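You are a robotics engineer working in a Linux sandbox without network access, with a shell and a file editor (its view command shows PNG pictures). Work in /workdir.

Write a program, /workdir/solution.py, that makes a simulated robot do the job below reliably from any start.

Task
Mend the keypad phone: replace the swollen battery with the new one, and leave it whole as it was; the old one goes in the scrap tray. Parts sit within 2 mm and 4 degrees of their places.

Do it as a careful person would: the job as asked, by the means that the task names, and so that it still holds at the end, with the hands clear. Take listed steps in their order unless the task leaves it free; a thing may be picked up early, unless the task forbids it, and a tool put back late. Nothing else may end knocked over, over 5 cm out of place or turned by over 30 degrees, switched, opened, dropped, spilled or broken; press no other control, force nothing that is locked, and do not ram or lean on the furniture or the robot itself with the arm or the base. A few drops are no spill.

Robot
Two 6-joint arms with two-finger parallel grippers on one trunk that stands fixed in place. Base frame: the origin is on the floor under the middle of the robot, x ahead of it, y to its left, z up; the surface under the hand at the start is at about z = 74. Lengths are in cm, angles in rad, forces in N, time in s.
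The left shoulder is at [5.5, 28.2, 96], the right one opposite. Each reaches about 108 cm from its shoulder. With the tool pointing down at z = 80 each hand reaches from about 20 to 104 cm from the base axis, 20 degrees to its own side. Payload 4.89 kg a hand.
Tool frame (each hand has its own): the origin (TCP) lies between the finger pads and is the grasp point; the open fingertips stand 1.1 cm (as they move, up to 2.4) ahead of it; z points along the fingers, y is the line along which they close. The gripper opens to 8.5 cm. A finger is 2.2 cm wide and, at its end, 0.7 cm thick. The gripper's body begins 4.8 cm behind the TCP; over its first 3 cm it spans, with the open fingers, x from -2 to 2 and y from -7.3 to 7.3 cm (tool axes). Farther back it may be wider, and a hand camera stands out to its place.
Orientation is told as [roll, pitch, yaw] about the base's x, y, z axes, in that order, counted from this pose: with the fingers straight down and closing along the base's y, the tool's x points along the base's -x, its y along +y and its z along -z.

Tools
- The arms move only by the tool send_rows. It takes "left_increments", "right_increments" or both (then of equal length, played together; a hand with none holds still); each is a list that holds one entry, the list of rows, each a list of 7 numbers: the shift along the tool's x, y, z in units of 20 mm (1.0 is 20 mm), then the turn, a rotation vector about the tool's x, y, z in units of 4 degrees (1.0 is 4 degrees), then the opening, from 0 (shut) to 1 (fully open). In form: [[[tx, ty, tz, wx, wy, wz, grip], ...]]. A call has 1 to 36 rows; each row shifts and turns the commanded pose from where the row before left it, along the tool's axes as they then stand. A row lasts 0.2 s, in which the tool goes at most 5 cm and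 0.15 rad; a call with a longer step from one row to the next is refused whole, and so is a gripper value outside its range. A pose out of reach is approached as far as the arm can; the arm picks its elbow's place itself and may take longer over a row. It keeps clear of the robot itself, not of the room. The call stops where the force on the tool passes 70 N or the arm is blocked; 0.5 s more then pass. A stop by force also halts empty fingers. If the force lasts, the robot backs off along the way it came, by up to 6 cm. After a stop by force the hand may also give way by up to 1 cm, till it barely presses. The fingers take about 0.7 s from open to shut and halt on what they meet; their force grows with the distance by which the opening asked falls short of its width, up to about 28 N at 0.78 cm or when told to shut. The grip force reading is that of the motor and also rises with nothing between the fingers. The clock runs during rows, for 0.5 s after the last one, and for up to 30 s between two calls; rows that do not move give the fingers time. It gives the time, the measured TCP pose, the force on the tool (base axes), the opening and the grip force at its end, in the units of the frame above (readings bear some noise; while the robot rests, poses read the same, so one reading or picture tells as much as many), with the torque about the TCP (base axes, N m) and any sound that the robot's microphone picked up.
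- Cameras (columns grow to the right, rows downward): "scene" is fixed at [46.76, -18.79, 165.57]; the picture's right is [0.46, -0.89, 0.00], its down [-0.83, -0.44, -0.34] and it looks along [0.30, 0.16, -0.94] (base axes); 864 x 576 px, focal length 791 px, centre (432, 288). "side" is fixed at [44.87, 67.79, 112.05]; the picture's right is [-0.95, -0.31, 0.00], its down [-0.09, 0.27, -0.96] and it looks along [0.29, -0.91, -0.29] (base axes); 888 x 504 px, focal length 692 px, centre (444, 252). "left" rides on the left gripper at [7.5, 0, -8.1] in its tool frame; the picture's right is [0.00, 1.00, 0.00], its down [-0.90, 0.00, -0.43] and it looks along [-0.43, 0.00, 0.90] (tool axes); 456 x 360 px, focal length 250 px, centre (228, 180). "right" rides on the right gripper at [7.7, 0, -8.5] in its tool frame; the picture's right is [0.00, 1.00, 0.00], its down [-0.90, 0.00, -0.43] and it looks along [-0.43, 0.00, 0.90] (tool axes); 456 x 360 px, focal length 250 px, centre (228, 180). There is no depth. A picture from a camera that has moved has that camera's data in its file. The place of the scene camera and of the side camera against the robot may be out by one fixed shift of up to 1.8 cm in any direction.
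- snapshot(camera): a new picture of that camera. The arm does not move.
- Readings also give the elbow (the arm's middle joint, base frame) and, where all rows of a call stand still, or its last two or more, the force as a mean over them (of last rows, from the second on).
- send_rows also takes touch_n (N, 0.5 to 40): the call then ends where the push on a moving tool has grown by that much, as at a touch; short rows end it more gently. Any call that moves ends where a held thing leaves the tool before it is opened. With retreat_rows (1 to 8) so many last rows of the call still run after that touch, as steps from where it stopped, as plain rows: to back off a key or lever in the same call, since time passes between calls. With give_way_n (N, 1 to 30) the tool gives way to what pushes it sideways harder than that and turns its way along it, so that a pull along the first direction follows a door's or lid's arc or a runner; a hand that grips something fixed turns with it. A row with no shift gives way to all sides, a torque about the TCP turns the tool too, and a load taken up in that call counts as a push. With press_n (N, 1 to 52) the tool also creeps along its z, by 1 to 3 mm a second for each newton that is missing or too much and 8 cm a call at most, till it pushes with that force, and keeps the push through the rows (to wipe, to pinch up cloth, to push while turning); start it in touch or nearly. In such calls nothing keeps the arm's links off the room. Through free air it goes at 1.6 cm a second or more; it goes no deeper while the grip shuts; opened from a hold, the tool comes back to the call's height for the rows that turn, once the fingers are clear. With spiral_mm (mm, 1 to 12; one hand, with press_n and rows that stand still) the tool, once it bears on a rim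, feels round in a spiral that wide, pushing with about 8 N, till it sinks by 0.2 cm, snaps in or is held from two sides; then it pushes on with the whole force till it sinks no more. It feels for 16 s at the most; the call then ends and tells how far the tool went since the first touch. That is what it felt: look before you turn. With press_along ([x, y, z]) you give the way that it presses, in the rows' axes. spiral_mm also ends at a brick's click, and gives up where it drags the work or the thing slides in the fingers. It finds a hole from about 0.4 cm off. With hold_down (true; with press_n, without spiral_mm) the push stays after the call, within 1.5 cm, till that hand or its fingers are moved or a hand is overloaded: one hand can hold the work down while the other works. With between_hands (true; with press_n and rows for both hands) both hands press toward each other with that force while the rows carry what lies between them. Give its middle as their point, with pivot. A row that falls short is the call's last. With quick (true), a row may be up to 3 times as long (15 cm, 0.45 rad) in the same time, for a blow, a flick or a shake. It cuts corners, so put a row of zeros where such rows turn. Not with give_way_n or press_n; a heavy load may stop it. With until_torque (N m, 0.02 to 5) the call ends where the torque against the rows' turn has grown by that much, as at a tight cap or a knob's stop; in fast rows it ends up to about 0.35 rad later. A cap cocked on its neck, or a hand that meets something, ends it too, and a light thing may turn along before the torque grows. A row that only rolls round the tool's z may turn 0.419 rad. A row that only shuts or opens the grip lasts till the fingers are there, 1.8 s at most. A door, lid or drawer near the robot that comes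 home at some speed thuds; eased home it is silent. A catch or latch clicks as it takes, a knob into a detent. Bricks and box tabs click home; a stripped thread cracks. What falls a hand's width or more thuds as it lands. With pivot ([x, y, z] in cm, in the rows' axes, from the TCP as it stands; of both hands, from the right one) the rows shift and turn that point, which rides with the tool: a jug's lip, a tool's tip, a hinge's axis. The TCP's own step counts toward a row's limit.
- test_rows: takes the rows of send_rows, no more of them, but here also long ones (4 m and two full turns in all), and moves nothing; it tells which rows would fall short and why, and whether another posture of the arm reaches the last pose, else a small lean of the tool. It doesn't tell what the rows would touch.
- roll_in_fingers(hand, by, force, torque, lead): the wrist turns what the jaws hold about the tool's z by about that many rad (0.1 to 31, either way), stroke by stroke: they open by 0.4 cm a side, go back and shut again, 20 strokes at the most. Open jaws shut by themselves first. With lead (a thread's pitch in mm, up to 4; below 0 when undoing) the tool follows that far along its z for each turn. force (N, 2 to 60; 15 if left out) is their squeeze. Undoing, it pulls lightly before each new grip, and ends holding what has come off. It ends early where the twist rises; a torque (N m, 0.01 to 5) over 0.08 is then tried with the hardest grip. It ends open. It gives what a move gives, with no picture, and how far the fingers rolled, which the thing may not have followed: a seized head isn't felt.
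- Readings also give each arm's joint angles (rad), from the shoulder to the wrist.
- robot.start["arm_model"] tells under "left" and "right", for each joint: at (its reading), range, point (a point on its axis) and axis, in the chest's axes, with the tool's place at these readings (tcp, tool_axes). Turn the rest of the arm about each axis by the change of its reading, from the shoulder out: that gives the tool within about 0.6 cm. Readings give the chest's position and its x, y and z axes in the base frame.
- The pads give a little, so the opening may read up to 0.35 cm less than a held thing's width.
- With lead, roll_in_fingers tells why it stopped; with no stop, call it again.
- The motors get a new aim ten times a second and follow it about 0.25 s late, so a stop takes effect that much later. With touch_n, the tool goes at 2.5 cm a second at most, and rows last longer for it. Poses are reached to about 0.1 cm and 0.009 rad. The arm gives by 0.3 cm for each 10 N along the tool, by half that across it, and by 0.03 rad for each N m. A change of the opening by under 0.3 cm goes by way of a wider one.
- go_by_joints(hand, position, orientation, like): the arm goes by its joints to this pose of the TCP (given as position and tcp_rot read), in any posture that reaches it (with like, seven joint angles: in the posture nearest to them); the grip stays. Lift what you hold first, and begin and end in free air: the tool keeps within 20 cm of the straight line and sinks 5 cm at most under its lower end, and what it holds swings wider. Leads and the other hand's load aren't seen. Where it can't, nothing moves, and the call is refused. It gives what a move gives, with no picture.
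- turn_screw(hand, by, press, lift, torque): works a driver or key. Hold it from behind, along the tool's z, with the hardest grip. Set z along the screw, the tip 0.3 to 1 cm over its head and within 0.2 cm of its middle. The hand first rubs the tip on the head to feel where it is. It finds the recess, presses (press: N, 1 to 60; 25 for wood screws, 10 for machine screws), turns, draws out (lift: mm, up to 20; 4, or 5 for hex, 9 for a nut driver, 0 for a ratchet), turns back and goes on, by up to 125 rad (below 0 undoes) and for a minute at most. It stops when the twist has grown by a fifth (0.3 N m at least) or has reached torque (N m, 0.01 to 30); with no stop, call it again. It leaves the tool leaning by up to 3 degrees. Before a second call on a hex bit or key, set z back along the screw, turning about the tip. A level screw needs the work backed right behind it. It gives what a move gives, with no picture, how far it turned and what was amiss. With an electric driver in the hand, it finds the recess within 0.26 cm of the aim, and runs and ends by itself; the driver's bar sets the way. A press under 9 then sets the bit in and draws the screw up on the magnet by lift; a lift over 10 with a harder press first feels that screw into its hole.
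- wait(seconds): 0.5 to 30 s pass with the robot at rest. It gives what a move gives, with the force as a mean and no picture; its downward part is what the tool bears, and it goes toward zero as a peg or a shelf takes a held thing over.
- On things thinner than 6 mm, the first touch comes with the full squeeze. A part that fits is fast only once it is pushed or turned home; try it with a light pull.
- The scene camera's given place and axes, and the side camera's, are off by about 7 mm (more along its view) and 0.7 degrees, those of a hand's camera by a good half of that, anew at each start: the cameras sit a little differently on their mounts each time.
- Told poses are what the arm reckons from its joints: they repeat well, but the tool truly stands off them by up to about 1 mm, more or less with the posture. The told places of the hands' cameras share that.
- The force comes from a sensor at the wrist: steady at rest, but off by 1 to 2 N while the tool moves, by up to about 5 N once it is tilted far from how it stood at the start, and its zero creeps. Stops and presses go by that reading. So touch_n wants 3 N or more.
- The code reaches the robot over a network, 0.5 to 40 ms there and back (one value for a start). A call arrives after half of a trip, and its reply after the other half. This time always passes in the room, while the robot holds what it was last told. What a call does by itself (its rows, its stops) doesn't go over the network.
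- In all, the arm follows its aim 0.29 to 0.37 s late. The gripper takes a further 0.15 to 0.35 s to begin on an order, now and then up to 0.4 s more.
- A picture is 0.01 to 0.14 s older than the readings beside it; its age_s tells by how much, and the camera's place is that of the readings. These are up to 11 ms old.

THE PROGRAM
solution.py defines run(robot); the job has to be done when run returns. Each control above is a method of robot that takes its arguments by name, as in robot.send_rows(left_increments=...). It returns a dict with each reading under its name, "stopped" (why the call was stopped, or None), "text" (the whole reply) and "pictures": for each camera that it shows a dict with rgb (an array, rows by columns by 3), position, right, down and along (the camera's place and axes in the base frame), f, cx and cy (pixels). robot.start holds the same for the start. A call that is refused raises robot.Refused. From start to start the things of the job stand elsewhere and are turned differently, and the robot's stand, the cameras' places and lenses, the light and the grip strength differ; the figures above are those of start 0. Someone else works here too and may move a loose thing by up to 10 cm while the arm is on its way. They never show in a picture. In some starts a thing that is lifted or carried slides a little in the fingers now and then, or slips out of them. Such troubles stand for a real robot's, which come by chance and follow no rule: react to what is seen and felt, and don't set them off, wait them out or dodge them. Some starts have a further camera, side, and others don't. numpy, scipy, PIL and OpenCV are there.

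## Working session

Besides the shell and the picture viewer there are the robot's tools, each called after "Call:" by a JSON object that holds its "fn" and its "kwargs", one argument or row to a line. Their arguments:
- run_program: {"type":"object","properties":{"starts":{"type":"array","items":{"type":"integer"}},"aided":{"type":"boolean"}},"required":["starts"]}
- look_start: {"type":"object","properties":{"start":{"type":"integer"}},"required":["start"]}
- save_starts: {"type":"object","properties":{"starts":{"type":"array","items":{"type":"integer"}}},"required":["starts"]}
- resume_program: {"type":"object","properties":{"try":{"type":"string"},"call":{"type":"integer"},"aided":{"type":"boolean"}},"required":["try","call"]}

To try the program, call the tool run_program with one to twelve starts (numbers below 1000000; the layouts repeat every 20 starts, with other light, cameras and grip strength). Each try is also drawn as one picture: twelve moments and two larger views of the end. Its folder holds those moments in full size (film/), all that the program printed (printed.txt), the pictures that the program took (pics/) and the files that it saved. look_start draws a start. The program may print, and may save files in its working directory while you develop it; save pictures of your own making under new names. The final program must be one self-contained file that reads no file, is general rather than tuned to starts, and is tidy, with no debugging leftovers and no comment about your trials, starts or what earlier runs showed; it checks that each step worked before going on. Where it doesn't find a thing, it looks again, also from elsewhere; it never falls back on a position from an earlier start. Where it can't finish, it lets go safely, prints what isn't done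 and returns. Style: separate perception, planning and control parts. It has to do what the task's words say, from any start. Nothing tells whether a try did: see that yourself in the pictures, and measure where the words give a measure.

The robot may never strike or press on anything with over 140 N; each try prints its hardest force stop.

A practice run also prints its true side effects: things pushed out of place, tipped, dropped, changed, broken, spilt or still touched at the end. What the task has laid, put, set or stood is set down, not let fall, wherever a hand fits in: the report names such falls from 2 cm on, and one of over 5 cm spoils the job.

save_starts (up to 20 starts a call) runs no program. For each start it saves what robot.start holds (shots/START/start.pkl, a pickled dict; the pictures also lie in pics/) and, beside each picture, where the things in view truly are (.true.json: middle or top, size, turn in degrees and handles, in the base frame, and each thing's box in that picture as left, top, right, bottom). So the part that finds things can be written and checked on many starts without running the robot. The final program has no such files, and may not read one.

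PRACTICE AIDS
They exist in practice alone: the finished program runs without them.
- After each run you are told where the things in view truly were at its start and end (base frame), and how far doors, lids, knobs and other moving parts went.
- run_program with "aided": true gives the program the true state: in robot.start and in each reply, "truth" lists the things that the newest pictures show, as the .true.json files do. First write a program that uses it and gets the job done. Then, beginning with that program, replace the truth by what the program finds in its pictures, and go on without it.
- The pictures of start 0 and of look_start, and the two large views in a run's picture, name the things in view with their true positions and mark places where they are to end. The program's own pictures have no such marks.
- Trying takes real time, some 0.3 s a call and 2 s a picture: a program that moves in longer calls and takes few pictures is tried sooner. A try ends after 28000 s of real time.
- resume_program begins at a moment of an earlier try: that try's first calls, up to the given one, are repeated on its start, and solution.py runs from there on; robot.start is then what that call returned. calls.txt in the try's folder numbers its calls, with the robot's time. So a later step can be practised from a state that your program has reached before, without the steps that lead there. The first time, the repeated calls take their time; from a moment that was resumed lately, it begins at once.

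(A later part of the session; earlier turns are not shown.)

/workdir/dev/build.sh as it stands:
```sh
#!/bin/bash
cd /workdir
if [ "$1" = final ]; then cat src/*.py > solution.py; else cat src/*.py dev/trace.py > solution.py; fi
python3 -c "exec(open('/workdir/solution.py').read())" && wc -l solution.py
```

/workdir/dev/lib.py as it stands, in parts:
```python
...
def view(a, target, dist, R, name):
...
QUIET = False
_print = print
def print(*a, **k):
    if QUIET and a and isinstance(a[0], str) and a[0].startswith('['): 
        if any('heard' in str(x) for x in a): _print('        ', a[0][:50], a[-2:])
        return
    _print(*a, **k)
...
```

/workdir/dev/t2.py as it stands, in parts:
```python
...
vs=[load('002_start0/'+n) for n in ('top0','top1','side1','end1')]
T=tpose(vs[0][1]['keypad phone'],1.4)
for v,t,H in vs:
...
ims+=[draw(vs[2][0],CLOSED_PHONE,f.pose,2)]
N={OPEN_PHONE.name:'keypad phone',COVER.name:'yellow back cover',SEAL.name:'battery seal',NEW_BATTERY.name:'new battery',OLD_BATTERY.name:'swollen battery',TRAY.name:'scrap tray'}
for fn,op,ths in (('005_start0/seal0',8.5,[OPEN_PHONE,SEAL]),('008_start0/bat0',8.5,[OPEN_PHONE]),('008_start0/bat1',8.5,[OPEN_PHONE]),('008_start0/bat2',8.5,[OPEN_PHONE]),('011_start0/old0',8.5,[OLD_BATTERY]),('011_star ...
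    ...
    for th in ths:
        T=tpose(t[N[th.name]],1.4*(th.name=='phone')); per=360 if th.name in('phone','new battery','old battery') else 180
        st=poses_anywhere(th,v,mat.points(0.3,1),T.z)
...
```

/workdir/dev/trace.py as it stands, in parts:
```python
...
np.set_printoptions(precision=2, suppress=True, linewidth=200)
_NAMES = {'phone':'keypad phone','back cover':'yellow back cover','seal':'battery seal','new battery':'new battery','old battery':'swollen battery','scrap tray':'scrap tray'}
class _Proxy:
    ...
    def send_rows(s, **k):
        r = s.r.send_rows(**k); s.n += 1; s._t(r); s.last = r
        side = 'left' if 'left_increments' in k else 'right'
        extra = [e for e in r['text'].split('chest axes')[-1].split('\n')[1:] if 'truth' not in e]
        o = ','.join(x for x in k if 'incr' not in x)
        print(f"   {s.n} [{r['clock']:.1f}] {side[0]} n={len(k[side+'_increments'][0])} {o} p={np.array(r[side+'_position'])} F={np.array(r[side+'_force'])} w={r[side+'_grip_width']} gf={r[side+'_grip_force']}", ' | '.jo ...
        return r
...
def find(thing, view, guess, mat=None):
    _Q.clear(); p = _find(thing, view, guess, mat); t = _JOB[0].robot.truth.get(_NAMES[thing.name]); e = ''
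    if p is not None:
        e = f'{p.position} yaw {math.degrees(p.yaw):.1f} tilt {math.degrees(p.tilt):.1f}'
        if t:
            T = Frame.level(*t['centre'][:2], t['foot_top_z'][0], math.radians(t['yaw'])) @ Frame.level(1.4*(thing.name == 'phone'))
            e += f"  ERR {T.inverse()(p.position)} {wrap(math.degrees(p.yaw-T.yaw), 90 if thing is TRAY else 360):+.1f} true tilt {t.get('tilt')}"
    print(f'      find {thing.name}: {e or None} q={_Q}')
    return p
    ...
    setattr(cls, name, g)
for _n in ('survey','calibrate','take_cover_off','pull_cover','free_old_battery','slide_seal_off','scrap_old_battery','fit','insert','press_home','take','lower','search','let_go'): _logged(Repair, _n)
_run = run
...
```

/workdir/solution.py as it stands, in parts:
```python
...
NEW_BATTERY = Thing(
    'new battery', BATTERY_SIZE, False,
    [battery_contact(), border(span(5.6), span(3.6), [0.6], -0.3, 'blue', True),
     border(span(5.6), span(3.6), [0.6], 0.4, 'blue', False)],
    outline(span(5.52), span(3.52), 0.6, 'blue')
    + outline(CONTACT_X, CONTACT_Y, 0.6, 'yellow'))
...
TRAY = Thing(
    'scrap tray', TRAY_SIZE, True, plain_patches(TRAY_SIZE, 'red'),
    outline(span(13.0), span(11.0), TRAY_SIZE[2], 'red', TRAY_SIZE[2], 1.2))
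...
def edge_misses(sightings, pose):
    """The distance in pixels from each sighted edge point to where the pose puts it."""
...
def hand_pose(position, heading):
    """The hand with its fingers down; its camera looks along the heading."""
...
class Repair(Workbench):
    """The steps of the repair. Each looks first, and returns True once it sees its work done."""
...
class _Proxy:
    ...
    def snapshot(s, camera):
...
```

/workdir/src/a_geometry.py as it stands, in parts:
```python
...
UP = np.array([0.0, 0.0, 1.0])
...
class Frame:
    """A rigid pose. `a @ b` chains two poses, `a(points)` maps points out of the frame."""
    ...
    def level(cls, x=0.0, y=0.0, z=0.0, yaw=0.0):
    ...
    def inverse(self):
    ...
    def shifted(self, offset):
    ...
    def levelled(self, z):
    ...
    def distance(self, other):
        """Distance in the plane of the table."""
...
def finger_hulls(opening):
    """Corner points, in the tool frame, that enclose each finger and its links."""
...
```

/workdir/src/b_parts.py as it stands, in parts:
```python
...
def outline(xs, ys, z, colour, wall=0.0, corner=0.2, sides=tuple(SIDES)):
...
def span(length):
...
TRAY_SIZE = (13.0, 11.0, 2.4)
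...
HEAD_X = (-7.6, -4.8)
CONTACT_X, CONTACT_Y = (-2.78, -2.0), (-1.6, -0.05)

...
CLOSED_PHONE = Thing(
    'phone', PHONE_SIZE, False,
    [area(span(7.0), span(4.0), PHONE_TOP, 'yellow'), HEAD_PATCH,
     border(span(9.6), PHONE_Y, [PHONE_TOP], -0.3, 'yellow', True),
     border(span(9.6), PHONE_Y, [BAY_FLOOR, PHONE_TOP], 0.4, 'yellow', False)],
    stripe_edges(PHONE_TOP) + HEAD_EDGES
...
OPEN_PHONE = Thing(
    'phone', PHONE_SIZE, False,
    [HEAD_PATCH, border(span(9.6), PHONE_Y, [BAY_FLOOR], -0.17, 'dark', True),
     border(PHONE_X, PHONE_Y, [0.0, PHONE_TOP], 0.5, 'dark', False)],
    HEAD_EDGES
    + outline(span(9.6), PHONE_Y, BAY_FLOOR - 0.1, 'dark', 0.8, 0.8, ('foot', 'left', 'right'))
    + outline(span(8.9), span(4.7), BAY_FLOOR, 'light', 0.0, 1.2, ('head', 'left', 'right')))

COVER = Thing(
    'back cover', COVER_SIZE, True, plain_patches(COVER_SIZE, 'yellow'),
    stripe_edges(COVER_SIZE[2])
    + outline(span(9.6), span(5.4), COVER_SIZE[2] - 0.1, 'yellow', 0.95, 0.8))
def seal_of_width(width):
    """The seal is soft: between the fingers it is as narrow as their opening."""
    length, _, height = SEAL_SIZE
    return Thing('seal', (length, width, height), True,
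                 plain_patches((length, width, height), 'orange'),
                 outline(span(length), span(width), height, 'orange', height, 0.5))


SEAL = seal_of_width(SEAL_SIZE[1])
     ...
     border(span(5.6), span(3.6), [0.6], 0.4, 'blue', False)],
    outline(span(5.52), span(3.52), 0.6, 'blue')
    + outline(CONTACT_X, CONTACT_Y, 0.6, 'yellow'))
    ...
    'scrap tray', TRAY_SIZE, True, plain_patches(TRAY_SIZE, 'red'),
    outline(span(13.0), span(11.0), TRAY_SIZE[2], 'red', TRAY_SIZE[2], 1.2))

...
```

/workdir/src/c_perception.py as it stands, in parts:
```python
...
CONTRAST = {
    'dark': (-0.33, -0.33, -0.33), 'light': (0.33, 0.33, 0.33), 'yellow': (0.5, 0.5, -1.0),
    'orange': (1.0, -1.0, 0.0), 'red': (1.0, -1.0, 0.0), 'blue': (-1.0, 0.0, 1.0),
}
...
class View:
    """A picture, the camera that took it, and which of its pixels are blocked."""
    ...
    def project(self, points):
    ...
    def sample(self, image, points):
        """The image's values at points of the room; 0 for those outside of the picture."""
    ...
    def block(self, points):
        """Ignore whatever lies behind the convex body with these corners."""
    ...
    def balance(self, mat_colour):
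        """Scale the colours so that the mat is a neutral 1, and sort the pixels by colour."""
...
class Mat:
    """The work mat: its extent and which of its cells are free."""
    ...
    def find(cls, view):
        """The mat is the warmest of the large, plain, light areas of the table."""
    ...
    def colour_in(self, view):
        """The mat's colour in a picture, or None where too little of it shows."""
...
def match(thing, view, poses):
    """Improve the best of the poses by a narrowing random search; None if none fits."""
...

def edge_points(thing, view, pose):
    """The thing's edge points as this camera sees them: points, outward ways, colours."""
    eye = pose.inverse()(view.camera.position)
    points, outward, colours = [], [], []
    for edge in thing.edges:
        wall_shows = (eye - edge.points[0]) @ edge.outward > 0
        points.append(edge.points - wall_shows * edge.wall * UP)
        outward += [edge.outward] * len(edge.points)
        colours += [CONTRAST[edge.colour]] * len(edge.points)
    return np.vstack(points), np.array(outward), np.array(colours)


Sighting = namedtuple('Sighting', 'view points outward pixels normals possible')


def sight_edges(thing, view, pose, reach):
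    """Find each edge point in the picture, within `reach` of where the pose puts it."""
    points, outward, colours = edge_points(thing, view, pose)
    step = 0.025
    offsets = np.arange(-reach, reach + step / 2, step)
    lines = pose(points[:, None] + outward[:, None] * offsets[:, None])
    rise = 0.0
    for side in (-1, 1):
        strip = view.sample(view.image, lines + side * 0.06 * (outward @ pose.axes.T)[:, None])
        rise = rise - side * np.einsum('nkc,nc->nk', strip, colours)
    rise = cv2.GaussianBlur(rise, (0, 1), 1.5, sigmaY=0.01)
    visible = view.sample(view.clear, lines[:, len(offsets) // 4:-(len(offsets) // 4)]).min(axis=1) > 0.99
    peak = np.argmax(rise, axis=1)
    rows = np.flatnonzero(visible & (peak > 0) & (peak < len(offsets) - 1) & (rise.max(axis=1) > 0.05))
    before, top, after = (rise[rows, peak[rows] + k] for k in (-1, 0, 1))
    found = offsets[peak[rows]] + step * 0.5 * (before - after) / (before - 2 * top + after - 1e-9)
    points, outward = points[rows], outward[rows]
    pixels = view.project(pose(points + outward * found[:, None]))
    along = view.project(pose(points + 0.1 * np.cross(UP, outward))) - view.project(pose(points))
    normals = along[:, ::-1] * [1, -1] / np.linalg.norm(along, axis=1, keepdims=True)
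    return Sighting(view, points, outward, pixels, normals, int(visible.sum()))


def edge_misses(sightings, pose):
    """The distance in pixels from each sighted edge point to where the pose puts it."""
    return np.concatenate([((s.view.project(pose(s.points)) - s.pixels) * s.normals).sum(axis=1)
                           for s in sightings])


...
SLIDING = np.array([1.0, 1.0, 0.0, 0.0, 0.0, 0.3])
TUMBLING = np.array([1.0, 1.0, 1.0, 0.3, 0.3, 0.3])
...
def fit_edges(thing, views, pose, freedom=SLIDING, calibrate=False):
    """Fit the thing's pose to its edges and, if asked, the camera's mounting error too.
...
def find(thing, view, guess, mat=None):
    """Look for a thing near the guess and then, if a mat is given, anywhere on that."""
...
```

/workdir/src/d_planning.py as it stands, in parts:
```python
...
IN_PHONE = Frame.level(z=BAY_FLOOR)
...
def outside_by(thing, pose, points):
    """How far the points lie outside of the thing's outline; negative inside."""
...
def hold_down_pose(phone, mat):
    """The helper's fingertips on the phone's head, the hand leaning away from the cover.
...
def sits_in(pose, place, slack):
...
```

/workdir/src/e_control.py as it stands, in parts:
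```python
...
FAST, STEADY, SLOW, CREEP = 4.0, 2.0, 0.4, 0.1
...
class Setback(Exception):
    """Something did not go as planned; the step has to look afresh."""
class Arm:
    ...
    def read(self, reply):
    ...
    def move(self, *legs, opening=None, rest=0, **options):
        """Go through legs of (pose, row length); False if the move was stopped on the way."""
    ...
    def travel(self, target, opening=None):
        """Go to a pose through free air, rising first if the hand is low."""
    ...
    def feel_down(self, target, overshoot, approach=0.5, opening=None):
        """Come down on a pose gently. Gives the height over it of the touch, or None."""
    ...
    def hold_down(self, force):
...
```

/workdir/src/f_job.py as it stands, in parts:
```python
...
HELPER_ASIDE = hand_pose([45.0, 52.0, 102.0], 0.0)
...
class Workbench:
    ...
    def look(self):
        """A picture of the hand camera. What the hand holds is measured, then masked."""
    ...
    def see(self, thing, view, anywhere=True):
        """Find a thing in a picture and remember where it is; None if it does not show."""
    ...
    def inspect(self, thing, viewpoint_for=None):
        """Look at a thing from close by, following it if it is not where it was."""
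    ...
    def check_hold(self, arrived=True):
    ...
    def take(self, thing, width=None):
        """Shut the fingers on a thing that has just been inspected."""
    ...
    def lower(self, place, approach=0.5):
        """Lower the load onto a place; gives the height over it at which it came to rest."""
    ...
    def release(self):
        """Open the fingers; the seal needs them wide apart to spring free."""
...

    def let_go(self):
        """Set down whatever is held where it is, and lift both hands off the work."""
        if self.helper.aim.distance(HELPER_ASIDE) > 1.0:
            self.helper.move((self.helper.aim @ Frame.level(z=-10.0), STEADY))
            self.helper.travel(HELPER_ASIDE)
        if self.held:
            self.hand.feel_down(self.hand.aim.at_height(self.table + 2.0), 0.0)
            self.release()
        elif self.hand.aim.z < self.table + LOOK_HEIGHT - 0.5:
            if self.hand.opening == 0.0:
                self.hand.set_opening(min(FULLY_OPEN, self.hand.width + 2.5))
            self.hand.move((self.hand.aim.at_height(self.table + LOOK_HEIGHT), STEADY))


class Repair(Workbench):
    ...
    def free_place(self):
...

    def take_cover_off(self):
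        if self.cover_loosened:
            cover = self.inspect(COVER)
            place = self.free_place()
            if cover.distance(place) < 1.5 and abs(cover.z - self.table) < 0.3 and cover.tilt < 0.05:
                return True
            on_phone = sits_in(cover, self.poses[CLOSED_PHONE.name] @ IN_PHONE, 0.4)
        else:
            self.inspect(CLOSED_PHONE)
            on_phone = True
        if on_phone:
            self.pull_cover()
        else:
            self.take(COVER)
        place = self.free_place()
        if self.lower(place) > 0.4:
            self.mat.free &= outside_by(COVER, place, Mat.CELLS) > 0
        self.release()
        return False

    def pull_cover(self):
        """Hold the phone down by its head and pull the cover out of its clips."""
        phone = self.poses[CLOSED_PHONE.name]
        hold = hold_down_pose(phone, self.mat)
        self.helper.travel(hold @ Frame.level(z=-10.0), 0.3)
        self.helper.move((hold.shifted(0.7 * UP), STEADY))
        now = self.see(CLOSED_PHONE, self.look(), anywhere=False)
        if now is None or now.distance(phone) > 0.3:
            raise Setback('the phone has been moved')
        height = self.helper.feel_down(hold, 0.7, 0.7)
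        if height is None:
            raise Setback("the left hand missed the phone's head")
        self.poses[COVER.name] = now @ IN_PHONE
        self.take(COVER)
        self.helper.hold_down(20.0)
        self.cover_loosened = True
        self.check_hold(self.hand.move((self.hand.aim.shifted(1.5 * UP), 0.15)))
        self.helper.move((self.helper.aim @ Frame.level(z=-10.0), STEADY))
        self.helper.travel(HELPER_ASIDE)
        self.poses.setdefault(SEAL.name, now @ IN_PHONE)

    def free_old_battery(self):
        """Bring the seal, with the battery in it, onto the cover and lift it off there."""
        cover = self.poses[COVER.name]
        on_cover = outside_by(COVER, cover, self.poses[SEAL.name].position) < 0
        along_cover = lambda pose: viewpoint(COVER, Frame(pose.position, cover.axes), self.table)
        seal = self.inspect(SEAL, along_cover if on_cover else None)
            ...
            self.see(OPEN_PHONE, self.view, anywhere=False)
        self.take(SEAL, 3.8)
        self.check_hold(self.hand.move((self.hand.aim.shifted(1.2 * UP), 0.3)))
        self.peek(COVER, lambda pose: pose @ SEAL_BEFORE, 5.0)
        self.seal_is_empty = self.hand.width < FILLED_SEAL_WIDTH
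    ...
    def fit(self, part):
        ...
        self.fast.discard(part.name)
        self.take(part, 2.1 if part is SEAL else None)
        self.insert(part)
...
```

```bash
cd /workdir && cat dev/P.py dev/t2.py; cat > dev/P.py <<'EOF'
import pickle, glob, sys, json, time
for _f in ('a_geometry','b_parts','c_perception','d_planning'): exec(open(f'/workdir/src/{_f}.py').read())
np.set_printoptions(precision=3, suppress=True, linewidth=200)
NAMES = {'phone':'keypad phone','back cover':'yellow back cover','seal':'battery seal','new battery':'new battery','old battery':'swollen battery','scrap tray':'scrap tray'}
def tpose(thing, truth):
    t = truth.get(NAMES[thing.name])
    return t and Frame.level(*t['centre'][:2], t['foot_top_z'][0], math.radians(t['yaw']+90*(thing.name=='scrap tray'))) @ Frame.level(1.4*(thing.name == 'phone'))
def load(path, mount=None):
    d = pickle.load(open(path,'rb')); v = View(d['pic'], d['mount'] if mount is None else mount)
    hand = Frame(*d['hand'])
    for h in finger_hulls(d['width']): v.block(hand(h))
    if d['mat']:
        m = Mat.__new__(Mat); m.low, m.high = d['mat']; c = m.colour_in(v); d['M'] = m
        if c is not None: v.balance(c)
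    d['P'] = {k: Frame(*p) for k, p in d['poses'].items()}; d['H'] = hand
    return v, d
def overlay(v, items, out, scale=4, crop=None):
    im = cv2.resize(np.uint8(v.rgb*(0.6+0.4*v.clear[...,None]))[...,::-1], None, fx=scale, fy=scale, interpolation=cv2.INTER_CUBIC)
    allp = []
    for thing, pose in items:
        p = (v.project(pose(edge_points(thing, v, pose)[0]))+0.5)*scale-0.5; allp.append(p)
        for q in p: cv2.circle(im, tuple(np.round(q).astype(int)), 1, (0,255,0), -1)
    if crop is not None:
        a = np.vstack(allp); lo = np.maximum(0, a.min(0)-crop*scale).astype(int); hi = (a.max(0)+crop*scale).astype(int)
        im = im[lo[1]:hi[1], lo[0]:hi[0]]
    if out: cv2.imwrite(out, im)
    return im
EOF
cat > /tmp/a.py <<'EOF'
exec(open('/workdir/dev/P.py').read())
v, d = load('runs/034_start0/s034.pkl')
ph = find(OPEN_PHONE, v, d['P']['phone'])
overlay(v, [(OPEN_PHONE, ph), (SEAL, ph@IN_PHONE)], 'view/o1.png', 4, 15)
EOF
python3 /tmp/a.py
```

```text
import glob, pickle, json, time
exec(''.join(open(f).read() for f in sorted(glob.glob('/workdir/src/[abc]_*.py'))))
np.set_printoptions(precision=3, suppress=True, linewidth=200)
def tpose(x, dx=0):
    return Frame.level(*x['centre'][:2], x['foot_top_z'][0], math.radians(x['yaw']))@Frame.level(dx)
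def err(p, q, per=360):
    d = q.inverse()(p.position)
    return f"({d[0]:+.2f},{d[1]:+.2f},{d[2]:+.2f}) {wrap(math.degrees(p.yaw-q.yaw),per):+.1f}"
def draw(view, thing, pose, sc=3, im=None):
    if im is None: im = cv2.resize(np.clip(view.rgb[...,::-1]*(0.6+0.4*view.clear[...,None]),0,255).astype('u1'), None, fx=sc, fy=sc, interpolation=cv2.INTER_CUBIC)
    pts,_,_ = edge_points(thing, view, pose)
    for u in view.project(pose(pts)): cv2.circle(im, tuple(np.round((u+0.5)*sc-0.5).astype(int).tolist()), 1, (0,255,0), -1)
    return im
exec(open('dev/P.py').read())
r=pickle.load(open('shots/0/start.pkl','rb')); mat=Mat.find(View(r['pictures']['scene']))
def load(f, opening=8.5, mount=np.zeros(6)):
    pic,tr,p,R=pickle.load(open('runs/'+f+'.pkl','rb'))
    if isinstance(tr,dict): tr=tr.get('things',tr)
    v=View(pic,mount); H=Frame(p,R)
    for h in finger_hulls(opening): v.block(H(h))
    c=mat.colour_in(v)
    if c is not None: v.balance(c)
    return v,{x['name']:x for x in tr},H
# calibration on the closed phone
vs=[load('002_start0/'+n) for n in ('top0','top1','side1','end1')]
T=tpose(vs[0][1]['keypad phone'],1.4)
for v,t,H in vs:
    p,sc=match(CLOSED_PHONE,v,poses_anywhere(CLOSED_PHONE,v,mat.points(0.3,1),74)); t0=time.time(); f=fit_edges(CLOSED_PHONE,[v],p)
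    print(f'{sc:.2f}',err(p,T),'|',err(f.pose,T),f'{f.quality:.2f} {time.time()-t0:.2f}s', H.position, math.degrees(H.yaw), math.degrees(H.tilt))
t0=time.time(); f=fit_edges(CLOSED_PHONE,[v for v,_,_ in vs],T,calibrate=True); print(err(f.pose,T),f.quality,f.mount_error,time.time()-t0)
M=f.mount_error; ims=[]
for v,t,H in vs:
    g=fit_edges(CLOSED_PHONE,[v],f.pose); h=fit_edges(CLOSED_PHONE,[v],f.pose,TUMBLING); print('  ',err(g.pose,f.pose),f'{g.quality:.2f}',err(h.pose,f.pose),f'{math.degrees(h.pose.tilt):.1f}')
ims+=[draw(vs[2][0],CLOSED_PHONE,f.pose,2)]
N={OPEN_PHONE.name:'keypad phone',COVER.name:'yellow back cover',SEAL.name:'battery seal',NEW_BATTERY.name:'new battery',OLD_BATTERY.name:'swollen battery',TRAY.name:'scrap tray'}
for fn,op,ths in (('005_start0/seal0',8.5,[OPEN_PHONE,SEAL]),('008_start0/bat0',8.5,[OPEN_PHONE]),('008_start0/bat1',8.5,[OPEN_PHONE]),('008_start0/bat2',8.5,[OPEN_PHONE]),('011_start0/old0',8.5,[OLD_BATTERY]),('011_start0/old1',8.5,[OLD_BATTERY,COVER]),('030_start0/c0',7.5,[SEAL,OLD_BATTERY]),('030_start0/c1',5.6,[SEAL,OLD_BATTERY]),('030_start0/c2',6.4,[TRAY,OLD_BATTERY]),('031_start0/c3',8.5,[NEW_BATTERY]),('031_start0/c4',3.6,[NEW_BATTERY]),('031_start0/c5',3.6,[NEW_BATTERY]),('032_start0/d0',8.5,[OPEN_PHONE,NEW_BATTERY]),('032_start0/d1',8.5,[SEAL,COVER]),('032_start0/d3',8.5,[OPEN_PHONE,SEAL]),('033_start0/f0',8.5,[COVER]),('033_start0/f1',5.4,[COVER]),('033_start0/f2',8.5,[CLOSED_PHONE])):
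    v,t,H=load(fn,op,M); im=None
    for th in ths:
        T=tpose(t[N[th.name]],1.4*(th.name=='phone')); per=360 if th.name in('phone','new battery','old battery') else 180
        st=poses_anywhere(th,v,mat.points(0.3,1),T.z)
        p,sc=match(th,v,st); g=fit_edges(th,[v],p); h=fit_edges(th,[v],g.pose,TUMBLING)
        print(fn[-6:],f'{th.name:12s} {sc:.2f}',err(p,T,per),'|',err(g.pose,T,per),f'{g.quality:.2f} |',err(h.pose,T,per),f'tilt {math.degrees(h.pose.tilt):.1f} {h.quality:.2f}')
        im=draw(v,th,g.pose,2,im)
    ims.append(im)
ims=[i[100:600,200:712] for i in ims]
while len(ims)%4: ims.append(ims[0]*0)
cv2.imwrite('view/m.png',np.vstack([np.hstack(ims[i:i+4]) for i in range(0,12,4)]))
cv2.imwrite('view/m2.png',np.vstack([np.hstack(ims[i:i+4]) for i in range(12,len(ims),4)]))
```

View /workdir/view/o1.png

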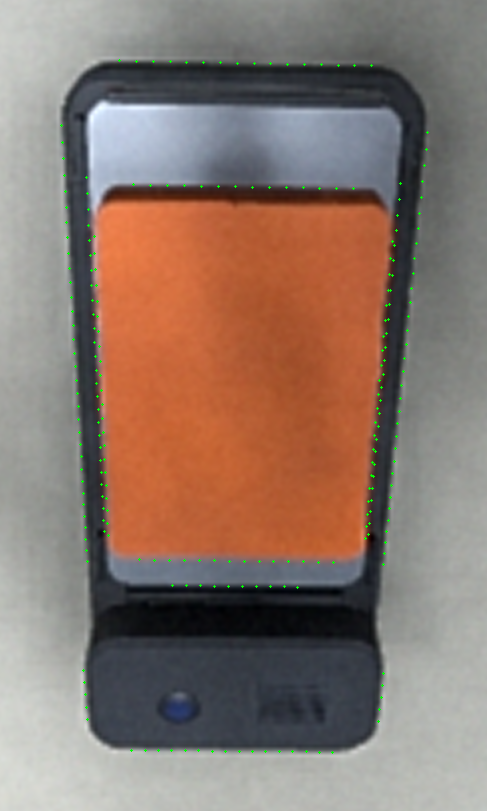

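```bash
cd /workdir && python3 - <<'EOF'
import re
def sub(path, old, new, count=1):
    s = open(path).read(); assert old in s, old[:60]; open(path,'w').write(s.replace(old, new, count))
p='src/c_perception.py'
s=open(p).read()
a=s.index('def edge_points'); b=s.index('def edge_misses')
s=s[:a]+'''def edge_points(thing, view, pose):
    """The thing's edge points: where they are, where the foot of the wall below them is if
    that faces the camera, their outward ways and their contrasts."""
    eye = pose.inverse()(view.camera.position)
    rims, feet, outward, contrasts = [], [], [], []
    for edge in thing.edges:
        wall_shows = (eye - edge.points[0]) @ edge.outward > 0
        rims.append(edge.points)
        feet.append(edge.points - wall_shows * edge.wall * UP)
        outward += [edge.outward] * len(edge.points)
        contrasts += [CONTRAST[edge.colour]] * len(edge.points)
    return np.vstack(rims), np.vstack(feet), np.array(outward), np.array(contrasts)


def steepest_fall(view, points, outward, contrasts, reach):
    """How far outward of each point its colour ends (nan if it does not), and whether the
    point can be seen."""
    step = 0.025
    offsets = np.arange(-reach, reach + step / 2, step)
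    lines = points[:, None] + outward[:, None] * offsets[:, None]
    inner, outer = (view.sample(view.image, lines + side * outward[:, None]) for side in (-0.06, 0.06))
    fall = cv2.GaussianBlur(np.einsum('nkc,nc->nk', inner - outer, contrasts), (0, 1), 1.5, sigmaY=0.01)
    visible = view.sample(view.clear, lines[:, np.abs(offsets) < reach / 2]).min(axis=1) > 0.99
    peak = 1 + np.argmax(fall[:, 1:-1], axis=1)
    before, top, after = (fall[np.arange(len(fall)), peak + k] for k in (-1, 0, 1))
    found = offsets[peak] + step * 0.5 * (before - after) / (before - 2 * top + after - 1e-9)
    return np.where(visible & (top > np.maximum(0.05, np.maximum(before, after))), found, np.nan), visible


Sighting = namedtuple('Sighting', 'view points outward pixels normals possible')


def sight_edges(thing, view, pose, reach):
    """Find each edge point in the picture, within `reach` of where the pose puts it.

    Depending on the light, a wall stands out at its rim or at its foot.
    """
    rims, feet, outward, contrasts = edge_points(thing, view, pose)
    (at_rim, _), (at_foot, visible) = (
        steepest_fall(view, pose(points), outward @ pose.axes.T, contrasts, reach) for points in (rims, feet))
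    use_rim = np.isnan(at_foot) | (np.abs(at_rim) < np.abs(at_foot))
    found = np.where(use_rim, at_rim, at_foot)
    rows = visible & ~np.isnan(found)
    points, outward = np.where(use_rim[:, None], rims, feet)[rows], outward[rows]
    pixels = view.project(pose(points + outward * found[rows, None]))
    along = view.project(pose(points + 0.1 * np.cross(UP, outward))) - view.project(pose(points))
    normals = along[:, ::-1] * [1, -1] / np.linalg.norm(along, axis=1, keepdims=True)
    return Sighting(view, points, outward, pixels, normals, int(visible.sum()))


'''+s[b:]
open(p,'w').write(s)

p='src/f_job.py'
s=open(p).read()
a=s.index('    def take_cover_off'); b=s.index('    def free_old_battery')
s=s[:a]+'''    def take_cover_off(self):
        if self.cover_loosened:
            cover = self.inspect(COVER)
            if cover.distance(self.free_place()) < 1.5 and abs(cover.z - self.table) < 0.3 and cover.tilt < 0.05:
                return True
        else:
            self.poses[COVER.name] = self.inspect(CLOSED_PHONE) @ IN_PHONE
        self.pick(COVER)
        self.cover_loosened = True
        self.poses.setdefault(SEAL.name, self.poses[OPEN_PHONE.name] @ IN_PHONE)
        place = self.free_place()
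        if self.lower(place) > 0.4:
            self.mat.free &= outside_by(COVER, place, Mat.CELLS) > 0
        self.release()
        return False

    def pick(self, part, width=None):
        """Take a part that has just been inspected, wherever it lies."""
        if part in (COVER, SEAL) and sits_in(self.poses[part.name], self.poses[OPEN_PHONE.name] @ IN_PHONE, 0.5):
            self.pull(part, width)
        else:
            self.take(part, width)

    def pull(self, part, width):
        """Hold the phone down by its head and pull a part out of its clips."""
        model = CLOSED_PHONE if part is COVER else OPEN_PHONE
        phone = self.poses[model.name]
        hold = hold_down_pose(phone, self.mat)
        self.helper.travel(hold @ Frame.level(z=-10.0), 0.3)
        self.helper.move((hold.shifted(0.7 * UP), STEADY))
        now = self.see(model, self.look(), anywhere=False)
        if now is None or now.distance(phone) > 0.3:
            raise Setback('the phone has been moved')
        if self.helper.feel_down(hold, 0.7, 0.7) is None:
            raise Setback("the left hand missed the phone's head")
        self.poses[part.name] = now.levelled(self.table) @ IN_PHONE
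        self.take(part, width)
        self.helper.hold_down(20.0 if part is COVER else 10.0)
        self.cover_loosened = True
        self.check_hold(self.hand.move((self.hand.aim.shifted(1.5 * UP), 0.15)))
        self.send_helper_aside()

'''+s[b:]
open(p,'w').write(s)
sub(p,'''        self.take(SEAL, 3.8)
        self.check_hold(self.hand.move((self.hand.aim.shifted(1.2 * UP), 0.3)))
''','''        self.pick(SEAL, 3.8)
''')
sub(p,"        self.take(part, 2.1 if part is SEAL else None)","        self.pick(part, 2.1 if part is SEAL else None)")
sub(p,'''    def let_go(self):
        """Set down whatever is held where it is, and lift both hands off the work."""
        if self.helper.aim.distance(HELPER_ASIDE) > 1.0:
            self.helper.move((self.helper.aim @ Frame.level(z=-10.0), STEADY))
            self.helper.travel(HELPER_ASIDE)
''','''    def send_helper_aside(self):
        if self.helper.aim.distance(HELPER_ASIDE) > 1.0:
            self.helper.move((self.helper.aim @ Frame.level(z=-10.0), STEADY), opening=1.0)
            self.helper.travel(HELPER_ASIDE)

    def let_go(self):
        """Set down whatever is held where it is, and lift both hands off the work."""
        self.send_helper_aside()
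''')
p='src/b_parts.py'
sub(p,"outline(span(length), span(width), height, 'orange', height, 0.5))","outline(span(length - 0.1), span(width - 0.1), height, 'orange', height, 0.5))")
p='dev/trace.py'
s=open(p).read()
s=s.replace("print(","_log(").replace("_log(traceback.format_exc())","print(traceback.format_exc()); _log(traceback.format_exc())").replace("'pull_cover'","'pull'")
s=s.replace("_NAMES =","""_print = print
def _log(*a):
    with open('log.txt', 'a') as f: _print(*a, file=f)
def print(*a): _print(*a); _log('##', *a)
_NAMES =""",1)
s=s.replace("""e.replace("(right hand): the force on the tool changed by as much as was asked; the commanded pose now lies on the row's line, as far along as the tool got",'TOUCH')""","""e.replace("the force on the tool changed by as much as was asked; the commanded pose now lies on the row's line, as far along as the tool got",'TOUCH').replace('(right hand): ','').replace('(left hand): ','')""")
open(p,'w').write(s)
EOF
sed -i 's/edge_points(thing, v, pose)\[0\]/np.vstack(edge_points(thing, v, pose)[:2])/' dev/P.py
dev/build.sh; cat > /tmp/a.py <<'EOF'
exec(open('/workdir/dev/P.py').read())
for n in (34,45,51,56,71,95):
    v, d = load(f'runs/034_start0/s{n:03d}.pkl')
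    th = SEAL if not d['held'] else seal_of_width(d['width'])
    T = tpose(SEAL, d['truth'])
    r = match(th, v, np.array([[*T.position[:2], T.z if n in (34,56,71) else 75, T.yaw]]))
    for fr in (SLIDING, TUMBLING):
        f = fit_edges(th, [v], r, fr); print(n, T.inverse()(f.pose.position), round(math.degrees(f.pose.tilt),1), round(f.quality,2), d['truth']['battery seal']['tilt'])
EOF
python3 /tmp/a.py
```

```text
1253 solution.py
34 [ 0.149 -0.138  0.   ] 0.0 0.54 0
34 [ 0.082 -0.1    0.294] 5.9 0.97 0
45 [-0.21 -0.19  0.9 ] 0.0 0.0 23
45 [-0.497 -0.622  0.383] 30.8 0.78 23
51 [ 0.25  -0.002  1.   ] 0.0 0.66 14
51 [0.131 0.011 1.019] 12.5 1.0 14
56 [0.105 0.068 0.   ] 0.0 0.62 2
56 [ 0.356 -0.043  0.447] 2.8 1.0 2
71 [ 0.617 -0.108  0.   ] 0.0 0.5 1
71 [ 0.725 -0.045  0.459] 2.2 1.0 1
95 [-0.01  -0.158  0.2  ] 0.0 0.51 13
95 [-0.042  0.154  0.933] 12.8 1.0 13
```

```bash
cd /workdir && cp solution.py /tmp/full.py && cat > dev/cal1.py <<'EOF'

def run(robot):
    r = _Proxy(robot); J = Repair(r); J.mount_error = np.array([0,-0.15,0.05,*np.radians([-0.63,0.38,-0.26])])
    for x, y in ((69.9,-9.1),(61,-2.2),(75,8.5),(77.5,-27)):
        for h, z, back in ((1.27,81,0),(1.27,84,4),(-0.3,81,0),(-1.8,82,0),(2.6,82,0),(0.4,86,3)):
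            if x > 72 and h > 2: continue
            p = np.array([x,y,z+(2 if y<-20 else 0)]) - back*np.array([math.cos(h), math.sin(h), 0])
            J.hand.travel(hand_pose(p, h)); r.snapshot(camera='right')
EOF
cat /tmp/full.py dev/cal1.py > solution.py
```

```text
(no output)
```

Call:
{"fn": "resume_program", "kwargs": {
  "try": "runs/034_start0",
  "call": 33,
  "aided": true
}}

```text
start 0: the program ran to its end; ended at 129 s after 44 calls; force stops 0; side effects: none; picture: runs/035_start0/film.png
truly, at the start (base frame, cm): keypad phone middle [70.4, -7.8, 75.0], turned -107.0 degrees; new battery middle [75.0, 8.5, 75.6], turned -95.0 degrees; yellow back cover middle [70.0, -9.2, 75.5], turned -107.0 degrees; scrap top [77.5, -27.0, 74.4], turned -90.0 degrees; winding rod middle [80.6, 26.9, 79.2], turned -90.0 degrees; chuck body middle [67.5, 27.0, 75.4], turned -90.0 degrees; ball bearing middle [61.2, 27.0, 75.5], turned -90.0 degrees; tool housing middle [80.5, 20.0, 79.0], turned -90.0 degrees; collet middle [67.5, 20.0, 75.1], turned -90.0 degrees; knurled chuck nut middle [74.0, 23.5, 75.3], turned -90.0 degrees; nose piece middle [61.2, 20.0, 75.6], turned -90.0 degrees; grey parts board middle [71.0, 23.5, 75.4], turned -90.0 degrees; battery board middle [75.0, 8.5, 74.6], turned -95.0 degrees; scrap tray middle [77.5, -27.0, 75.2], turned -90.0 degrees; gearbox middle [80.5, 50.0, 76.6], turned -90.0 degrees; leaflet middle [98.4, 38.5, 87.3], turned -90.0 degrees
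truly, at the end (base frame, cm): keypad phone middle [70.3, -7.8, 75.0], turned -108.0 degrees; new battery middle [75.0, 8.5, 75.6], turned -95.0 degrees; battery seal middle [69.9, -9.1, 75.4], turned -108.0 degrees; yellow back cover middle [61.1, -2.3, 74.5], turned -108.0 degrees; scrap top [77.5, -27.0, 74.4], turned -90.0 degrees; scrap tray middle [77.5, -27.0, 75.2], turned -90.0 degrees; leaflet middle [100.4, -19.2, 87.3], turned -104.0 degrees; grey parts board middle [71.0, 53.5, 74.6], turned -90.0 degrees; battery board middle [75.0, 8.5, 74.6], turned -95.0 degrees; ball bearing middle [61.2, 27.0, 75.5], turned -90.0 degrees; chuck body middle [67.5, 27.0, 75.4], turned -90.0 degrees; gearbox middle [80.5, 50.0, 76.6], turned -90.0 degrees; nose piece middle [61.2, 20.0, 75.6], turned -90.0 degrees
```

```bash
cd /workdir && cp /tmp/full.py solution.py; cat > dev/dims.py <<'EOF'
exec(open('/workdir/dev/P.py').read())
def report(thing, views, pose, reach=0.3):
    """per view and edge: mean outward offset of the found edge from the model's rim / foot"""
    for v in views:
        out = []
        eye = pose.inverse()(v.camera.position)
        for e in thing.edges:
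            o = np.tile(e.outward, (len(e.points),1)) @ pose.axes.T; c = np.tile(CONTRAST[e.colour], (len(e.points),1))
            f, vis = steepest_fall(v, pose(e.points), o, c, reach)
            slope = (eye-e.points.mean(0))@e.outward/(eye[2]-e.points[0,2])
            out.append(f'{np.nanmedian(f):+.2f}[{slope:+.2f}]' if np.sum(~np.isnan(f))>2 else '     --     ')
        print(' '.join(out))
def bundle(thing, views, pose, groups):
    """fit pose (x,y,yaw) and, for each group of edges, (outward shift, z shift)"""
    import copy
    vals = np.zeros(3+2*len(groups))
    def model(v):
        es = list(thing.edges)
        for k, g in enumerate(groups):
            for i in g: es[i] = es[i]._replace(points=es[i].points+es[i].outward*v[3+2*k]+UP*v[4+2*k], wall=es[i].wall and es[i].wall+v[4+2*k])
        return es, pose@Frame.level(v[0], v[1], 0, v[2])
    for reach in (0.3,0.2,0.15,0.15):
        es, P = model(vals); S = []
        for k, g in enumerate(groups):
            for i in g:
                for v in views:
                    s = sight_edges(thing._replace(edges=[es[i]]), v, P, reach)
                    rim = np.abs(s.points[:,2]-es[i].points[0,2]) < 1e-6
                    S.append((k, s, rim))
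        v0 = vals.copy()
        def res(x):
            P = pose@Frame.level(x[0], x[1], 0, x[2]); d = x-v0
            return np.concatenate([edge_misses([s._replace(points=s.points+s.outward*d[3+2*k]+np.outer(rim, UP)*d[4+2*k])], P) for k, s, rim in S]+[0.1*x])
        vals = least_squares(res, vals, loss='cauchy', f_scale=0.5).x
    r = res(vals)
    print(thing.name, 'pose', vals[:3], 'groups (out, z)', vals[3:].reshape(-1,2).round(3).tolist(), 'inl', np.mean(np.abs(r)<1.2).round(2), 'mad', np.median(np.abs(r)).round(2))
    return model(vals)
EOF
cat > /tmp/a.py <<'EOF'
exec(open('/workdir/dev/dims.py').read())
import warnings; warnings.simplefilter('ignore')
fs = sorted(glob.glob('runs/035_start0/s*.pkl')); print(len(fs))
mat = load('runs/034_start0/s034.pkl')[1]['M']
L = [load(f) for f in fs]
for v,d in L:
    c = mat.colour_in(v)
    if c is not None: v.balance(c)
def V(a,b): return [v for v,d in L[a:b]]
tr = {}
for v,d in L: tr.update(d['truth'])
for th, vs, groups in ((OPEN_PHONE,V(0,6),[[0],[1,2],[3],[4,5],[6],[7,8]]),(SEAL,V(0,6),[[0,1],[2,3]]),(COVER,V(6,12),[list(range(k,28,4))+list(range(k+1,28,4)) for k in (0,2)]+[[28,29],[30,31]]),(NEW_BATTERY,V(12,17),[[0,1],[2,3],[4],[5],[6],[7]]),(TRAY,V(17,22),[[0,1],[2,3]])):
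    T = tpose(th, tr); 
    if th is TRAY: print(tr['scrap tray'])
    P = fit_edges(th, vs, T).pose
    print(th.name, T.inverse()(P.position))
    report(th._replace(edges=th.edges[-8:]) if th is COVER else th, vs, P, 0.4)
    bundle(th, vs, P, groups)
    if th is TRAY: cv2.imwrite('view/o1.png', np.hstack([overlay(v, [(th,P)], None, 2) for v in vs[:2]]))
EOF
python3 /tmp/a.py
```

```text
22
phone [ 0.005 -0.059  0.   ]
-0.02[-1.12] -0.00[-0.19] -0.03[-0.20] +0.15[+0.20] -0.01[-0.18] -0.04[-0.19] -0.02[-0.83] -0.02[-0.16] -0.06[-0.17]
+0.03[-1.17] +0.02[-0.15] -0.04[-0.17] +0.25[+0.39] +0.00[-0.14] -0.04[-0.16] +0.04[-0.93] -0.01[-0.13] -0.05[-0.14]
-0.04[-0.56]      --           --      -0.05[-0.33] +0.10[-0.72] +0.28[+0.35] -0.02[-0.31]      --      +0.01[+0.38]
+0.03[+0.01] -0.05[-0.24] +0.00[-0.14] +0.07[-0.81] -0.04[-0.22] +0.00[-0.13] -0.04[+0.22] -0.06[-0.20] -0.01[-0.11]
-0.02[-0.65]      --      -0.04[-0.71] -0.05[-0.20] +0.23[+0.31] +0.04[-0.66] -0.00[-0.40] -0.01[+0.34]      --     
+0.01[-0.79] -0.01[-0.59] +0.17[+0.30] +0.03[+0.11] +0.01[-0.56] +0.17[+0.28] +0.04[-0.59]      --      -0.04[+0.30]
phone pose [-0.015 -0.031  0.003] groups (out, z) [[-0.018, -0.009], [0.0, -0.0], [0.002, -0.114], [-0.047, 0.078], [-0.044, 0.055], [-0.078, -0.121]] inl 1.0 mad 0.2
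seal [-0.003 -0.088  0.   ]
-0.04[-0.79] +0.17[+0.34] +0.07[-0.15] +0.03[-0.16]
+0.04[-0.90] +0.11[+0.52] +0.08[-0.12] +0.02[-0.14]
+0.00[-0.23] +0.06[-0.23] -0.02[-0.73] +0.12[+0.42]
+0.08[+0.32] +0.03[-0.75] +0.05[-0.19] +0.03[-0.10]
+0.01[-0.34] +0.06[-0.09] +0.36[+0.38] +0.00[-0.67]
+0.03[-0.55] +0.14[+0.21] +0.05[-0.56] +0.16[+0.33]
seal pose [ 0.022  0.014 -0.002] groups (out, z) [[0.063, -0.09], [0.071, -0.124]] inl 0.99 mad 0.24
back cover [-0.025 -0.113  0.   ]
-0.03[-0.34] -0.00[+0.32]      --           --      +0.02[-0.86] +0.03[+0.20] +0.01[-0.18] -0.02[-0.19]
-0.01[-0.51] -0.01[+0.50]      --           --      +0.03[-0.95] +0.01[+0.40] -0.02[-0.15] -0.00[-0.16]
-0.02[+0.20] -0.00[-0.21]      --           --      -0.05[-0.33] -0.01[-0.33] -0.02[-0.73] +0.34[+0.35]
-0.01[+0.69] -0.00[-0.70]      --           --      +0.03[+0.19] +0.01[-0.80] +0.00[-0.22] +0.01[-0.13]
+0.00[+0.07] -0.03[-0.09]      --           --      -0.01[-0.42] -0.04[-0.19] +0.04[+0.31] +0.01[-0.66]
-0.01[-0.22] -0.02[+0.20]      --           --      -0.00[-0.61] +0.01[+0.12] +0.03[-0.56] +0.02[+0.28]
back cover pose [-0.     0.002 -0.   ] groups (out, z) [[-0.013, 0.001], [-0.009, -0.042], [0.005, -0.011], [0.012, -0.037]] inl 1.0 mad 0.16
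new battery [-0.034 -0.089  0.   ]
-0.04[-0.77] -0.01[+0.36] -0.04[-0.26] -0.02[+0.00] -0.05[-0.77] +0.02[+0.72]      --           --     
-0.04[-0.87] -0.04[+0.53] -0.03[-0.27] -0.05[+0.05] -0.05[-0.87] +0.00[+0.82]      --           --     
-0.04[-0.08] -0.01[-0.33] -0.03[-0.70] -0.02[+0.44] -0.06[-0.08] +0.03[+0.02]      --           --     
-0.00[+0.34] -0.04[-0.72] -0.02[-0.04] -0.02[-0.20] -0.03[+0.34] -0.00[-0.40]      --           --     
-0.03[-0.42] -0.05[+0.12] +0.01[-0.61] -0.06[+0.42] -0.03[-0.42] -0.01[+0.38]      --           --     
new battery pose [-0.001 -0.    -0.006] groups (out, z) [[-0.023, -0.013], [-0.029, 0.006], [-0.049, -0.01], [0.014, -0.011], [-0.021, 0.027], [-0.038, -0.01]] inl 0.99 mad 0.16
{'name': 'scrap tray', 'centre': [77.5, -27.0, 75.2], 'size': [11.0, 13.0, 2.4], 'yaw': -90.0, 'tilt': 0, 'foot_top_z': [74.0, 76.4]}
scrap tray [-0.109  0.014  0.   ]
-0.06[-0.28] -0.04[-0.58] +0.01[-0.85] +0.05[+0.13]
-0.07[-0.17] -0.03[-0.55] -0.02[-0.93] +0.10[+0.32]
-0.01[+0.06] -0.05[-0.92] -0.03[-0.21] -0.10[-0.52]
-0.08[-0.51] -0.04[-0.29] +0.10[+0.13] -0.07[-0.81]
+0.00[+0.17] +0.01[-0.82] -0.03[-0.49] -0.05[-0.06]
scrap tray pose [ 0.022  0.041 -0.   ] groups (out, z) [[-0.007, -0.094], [0.035, -0.116]] inl 0.95 mad 0.32
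```

View /workdir/view/o1.png

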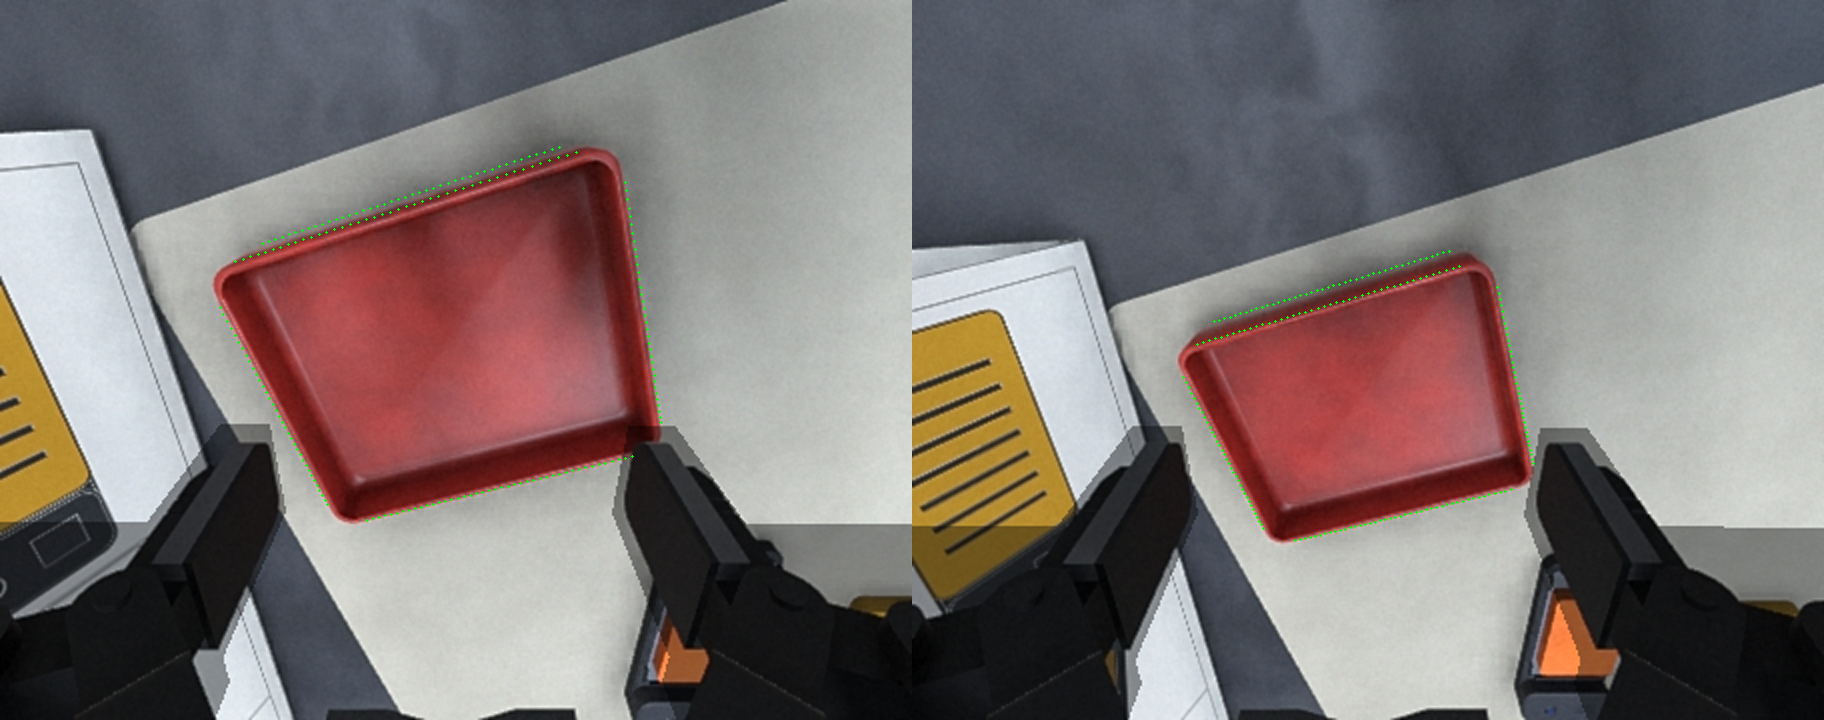

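```bash
cd /workdir && cat > dev/ed.py <<'EOF'
def sub(path, old, new, count=1):
    path = '/workdir/src/'+path if '/' not in path else path
    s = open(path).read(); assert old in s, 'NOT FOUND: '+old[:80]; open(path,'w').write(s.replace(old, new, count))
def between(path, start, end, new):
    path = '/workdir/src/'+path if '/' not in path else path
    s = open(path).read(); a = s.index(start); b = s.index(end, a) if end else len(s); open(path,'w').write(s[:a]+new+s[b:])
B, C, D, E, F = 'b_parts.py', 'c_perception.py', 'd_planning.py', 'e_control.py', 'f_job.py'
EOF
python3 - <<'EOF'
exec(open('/workdir/dev/ed.py').read())
sub(B,"outline(span(length - 0.1), span(width - 0.1), height, 'orange', height, 0.5))","outline(span(length), span(width), height - 0.1, 'orange', height - 0.1, 0.5))")
sub(B,"(-2.78, -2.0), (-1.6, -0.05)","(-2.73, -1.99), (-1.56, -0.07)")
sub(B,"span(5.52), span(3.52)","span(5.47), span(3.47)")
sub(B,"outline(span(13.0), span(11.0), TRAY_SIZE[2], 'red', TRAY_SIZE[2], 1.2)","outline(span(13.0), span(11.0), TRAY_SIZE[2] - 0.1, 'red', 1.5, 1.2)")
sub(B,"span(8.9), span(4.7)","span(8.86), span(4.63)")
EOF
dev/build.sh
```

```text
1253 solution.py
```

Call:
{"fn": "run_program", "kwargs": {
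  "starts": [0],
  "aided": true
}}

```text
start 0: the program ran to its end; ended at 164 s after 91 calls; force stops 0; side effects: none; picture: runs/036_start0/film.png
truly, at the start (base frame, cm): keypad phone middle [70.4, -7.8, 75.0], turned -107.0 degrees; new battery middle [75.0, 8.5, 75.6], turned -95.0 degrees; yellow back cover middle [70.0, -9.2, 75.5], turned -107.0 degrees; scrap top [77.5, -27.0, 74.4], turned -90.0 degrees; winding rod middle [80.6, 26.9, 79.2], turned -90.0 degrees; chuck body middle [67.5, 27.0, 75.4], turned -90.0 degrees; ball bearing middle [61.2, 27.0, 75.5], turned -90.0 degrees; tool housing middle [80.5, 20.0, 79.0], turned -90.0 degrees; collet middle [67.5, 20.0, 75.1], turned -90.0 degrees; knurled chuck nut middle [74.0, 23.5, 75.3], turned -90.0 degrees; nose piece middle [61.2, 20.0, 75.6], turned -90.0 degrees; grey parts board middle [71.0, 23.5, 75.4], turned -90.0 degrees; battery board middle [75.0, 8.5, 74.6], turned -95.0 degrees; scrap tray middle [77.5, -27.0, 75.2], turned -90.0 degrees; gearbox middle [80.5, 50.0, 76.6], turned -90.0 degrees; leaflet middle [98.4, 38.5, 87.3], turned -90.0 degrees
truly, at the end (base frame, cm): keypad phone middle [70.4, -7.8, 75.0], turned -108.0 degrees; new battery middle [75.0, 8.5, 75.6], turned -95.0 degrees; yellow back cover middle [70.0, -9.2, 75.5], turned -108.0 degrees; battery board middle [75.0, 8.5, 74.6], turned -95.0 degrees; scrap tray middle [77.5, -27.0, 75.2], turned -90.0 degrees; leaflet middle [100.4, -19.2, 87.3], turned -104.0 degrees; tool housing middle [80.5, 20.0, 79.0], turned -90.0 degrees; collet middle [67.5, 20.0, 75.1], turned -90.0 degrees; nose piece middle [61.2, 20.0, 75.6], turned -90.0 degrees; knurled chuck nut middle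 [74.0, 23.5, 75.3], turned -90.0 degrees; grey parts board middle [71.0, 53.5, 74.6], turned -90.0 degrees; grey parts board middle [71.0, 23.5, 75.4], turned -90.0 degrees; ball bearing middle [61.2, 27.0, 75.5], turned -90.0 degrees; winding rod middle [80.6, 26.9, 79.2], turned -90.0 degrees; chuck body middle [67.5, 27.0, 75.4], turned -90.0 degrees; gearbox middle [80.5, 50.0, 76.6], turned -90.0 degrees
Trying again: a finger met something beside the back cover.
Trying again: the left arm fell short of a pose.
Trying again: a finger met something beside the back cover.
Trying again: a finger met something beside the back cover.
Trying again: a finger met something beside the back cover.
Trying again: a finger met something beside the back cover.
Trying again: a finger met something beside the back cover.
Stopped at taking the back cover off: it failed too often.
Not done: taking the back cover off; getting the old battery out; putting the old battery in the scrap tray; fitting the new battery; fitting the seal; fitting the back cover.
```

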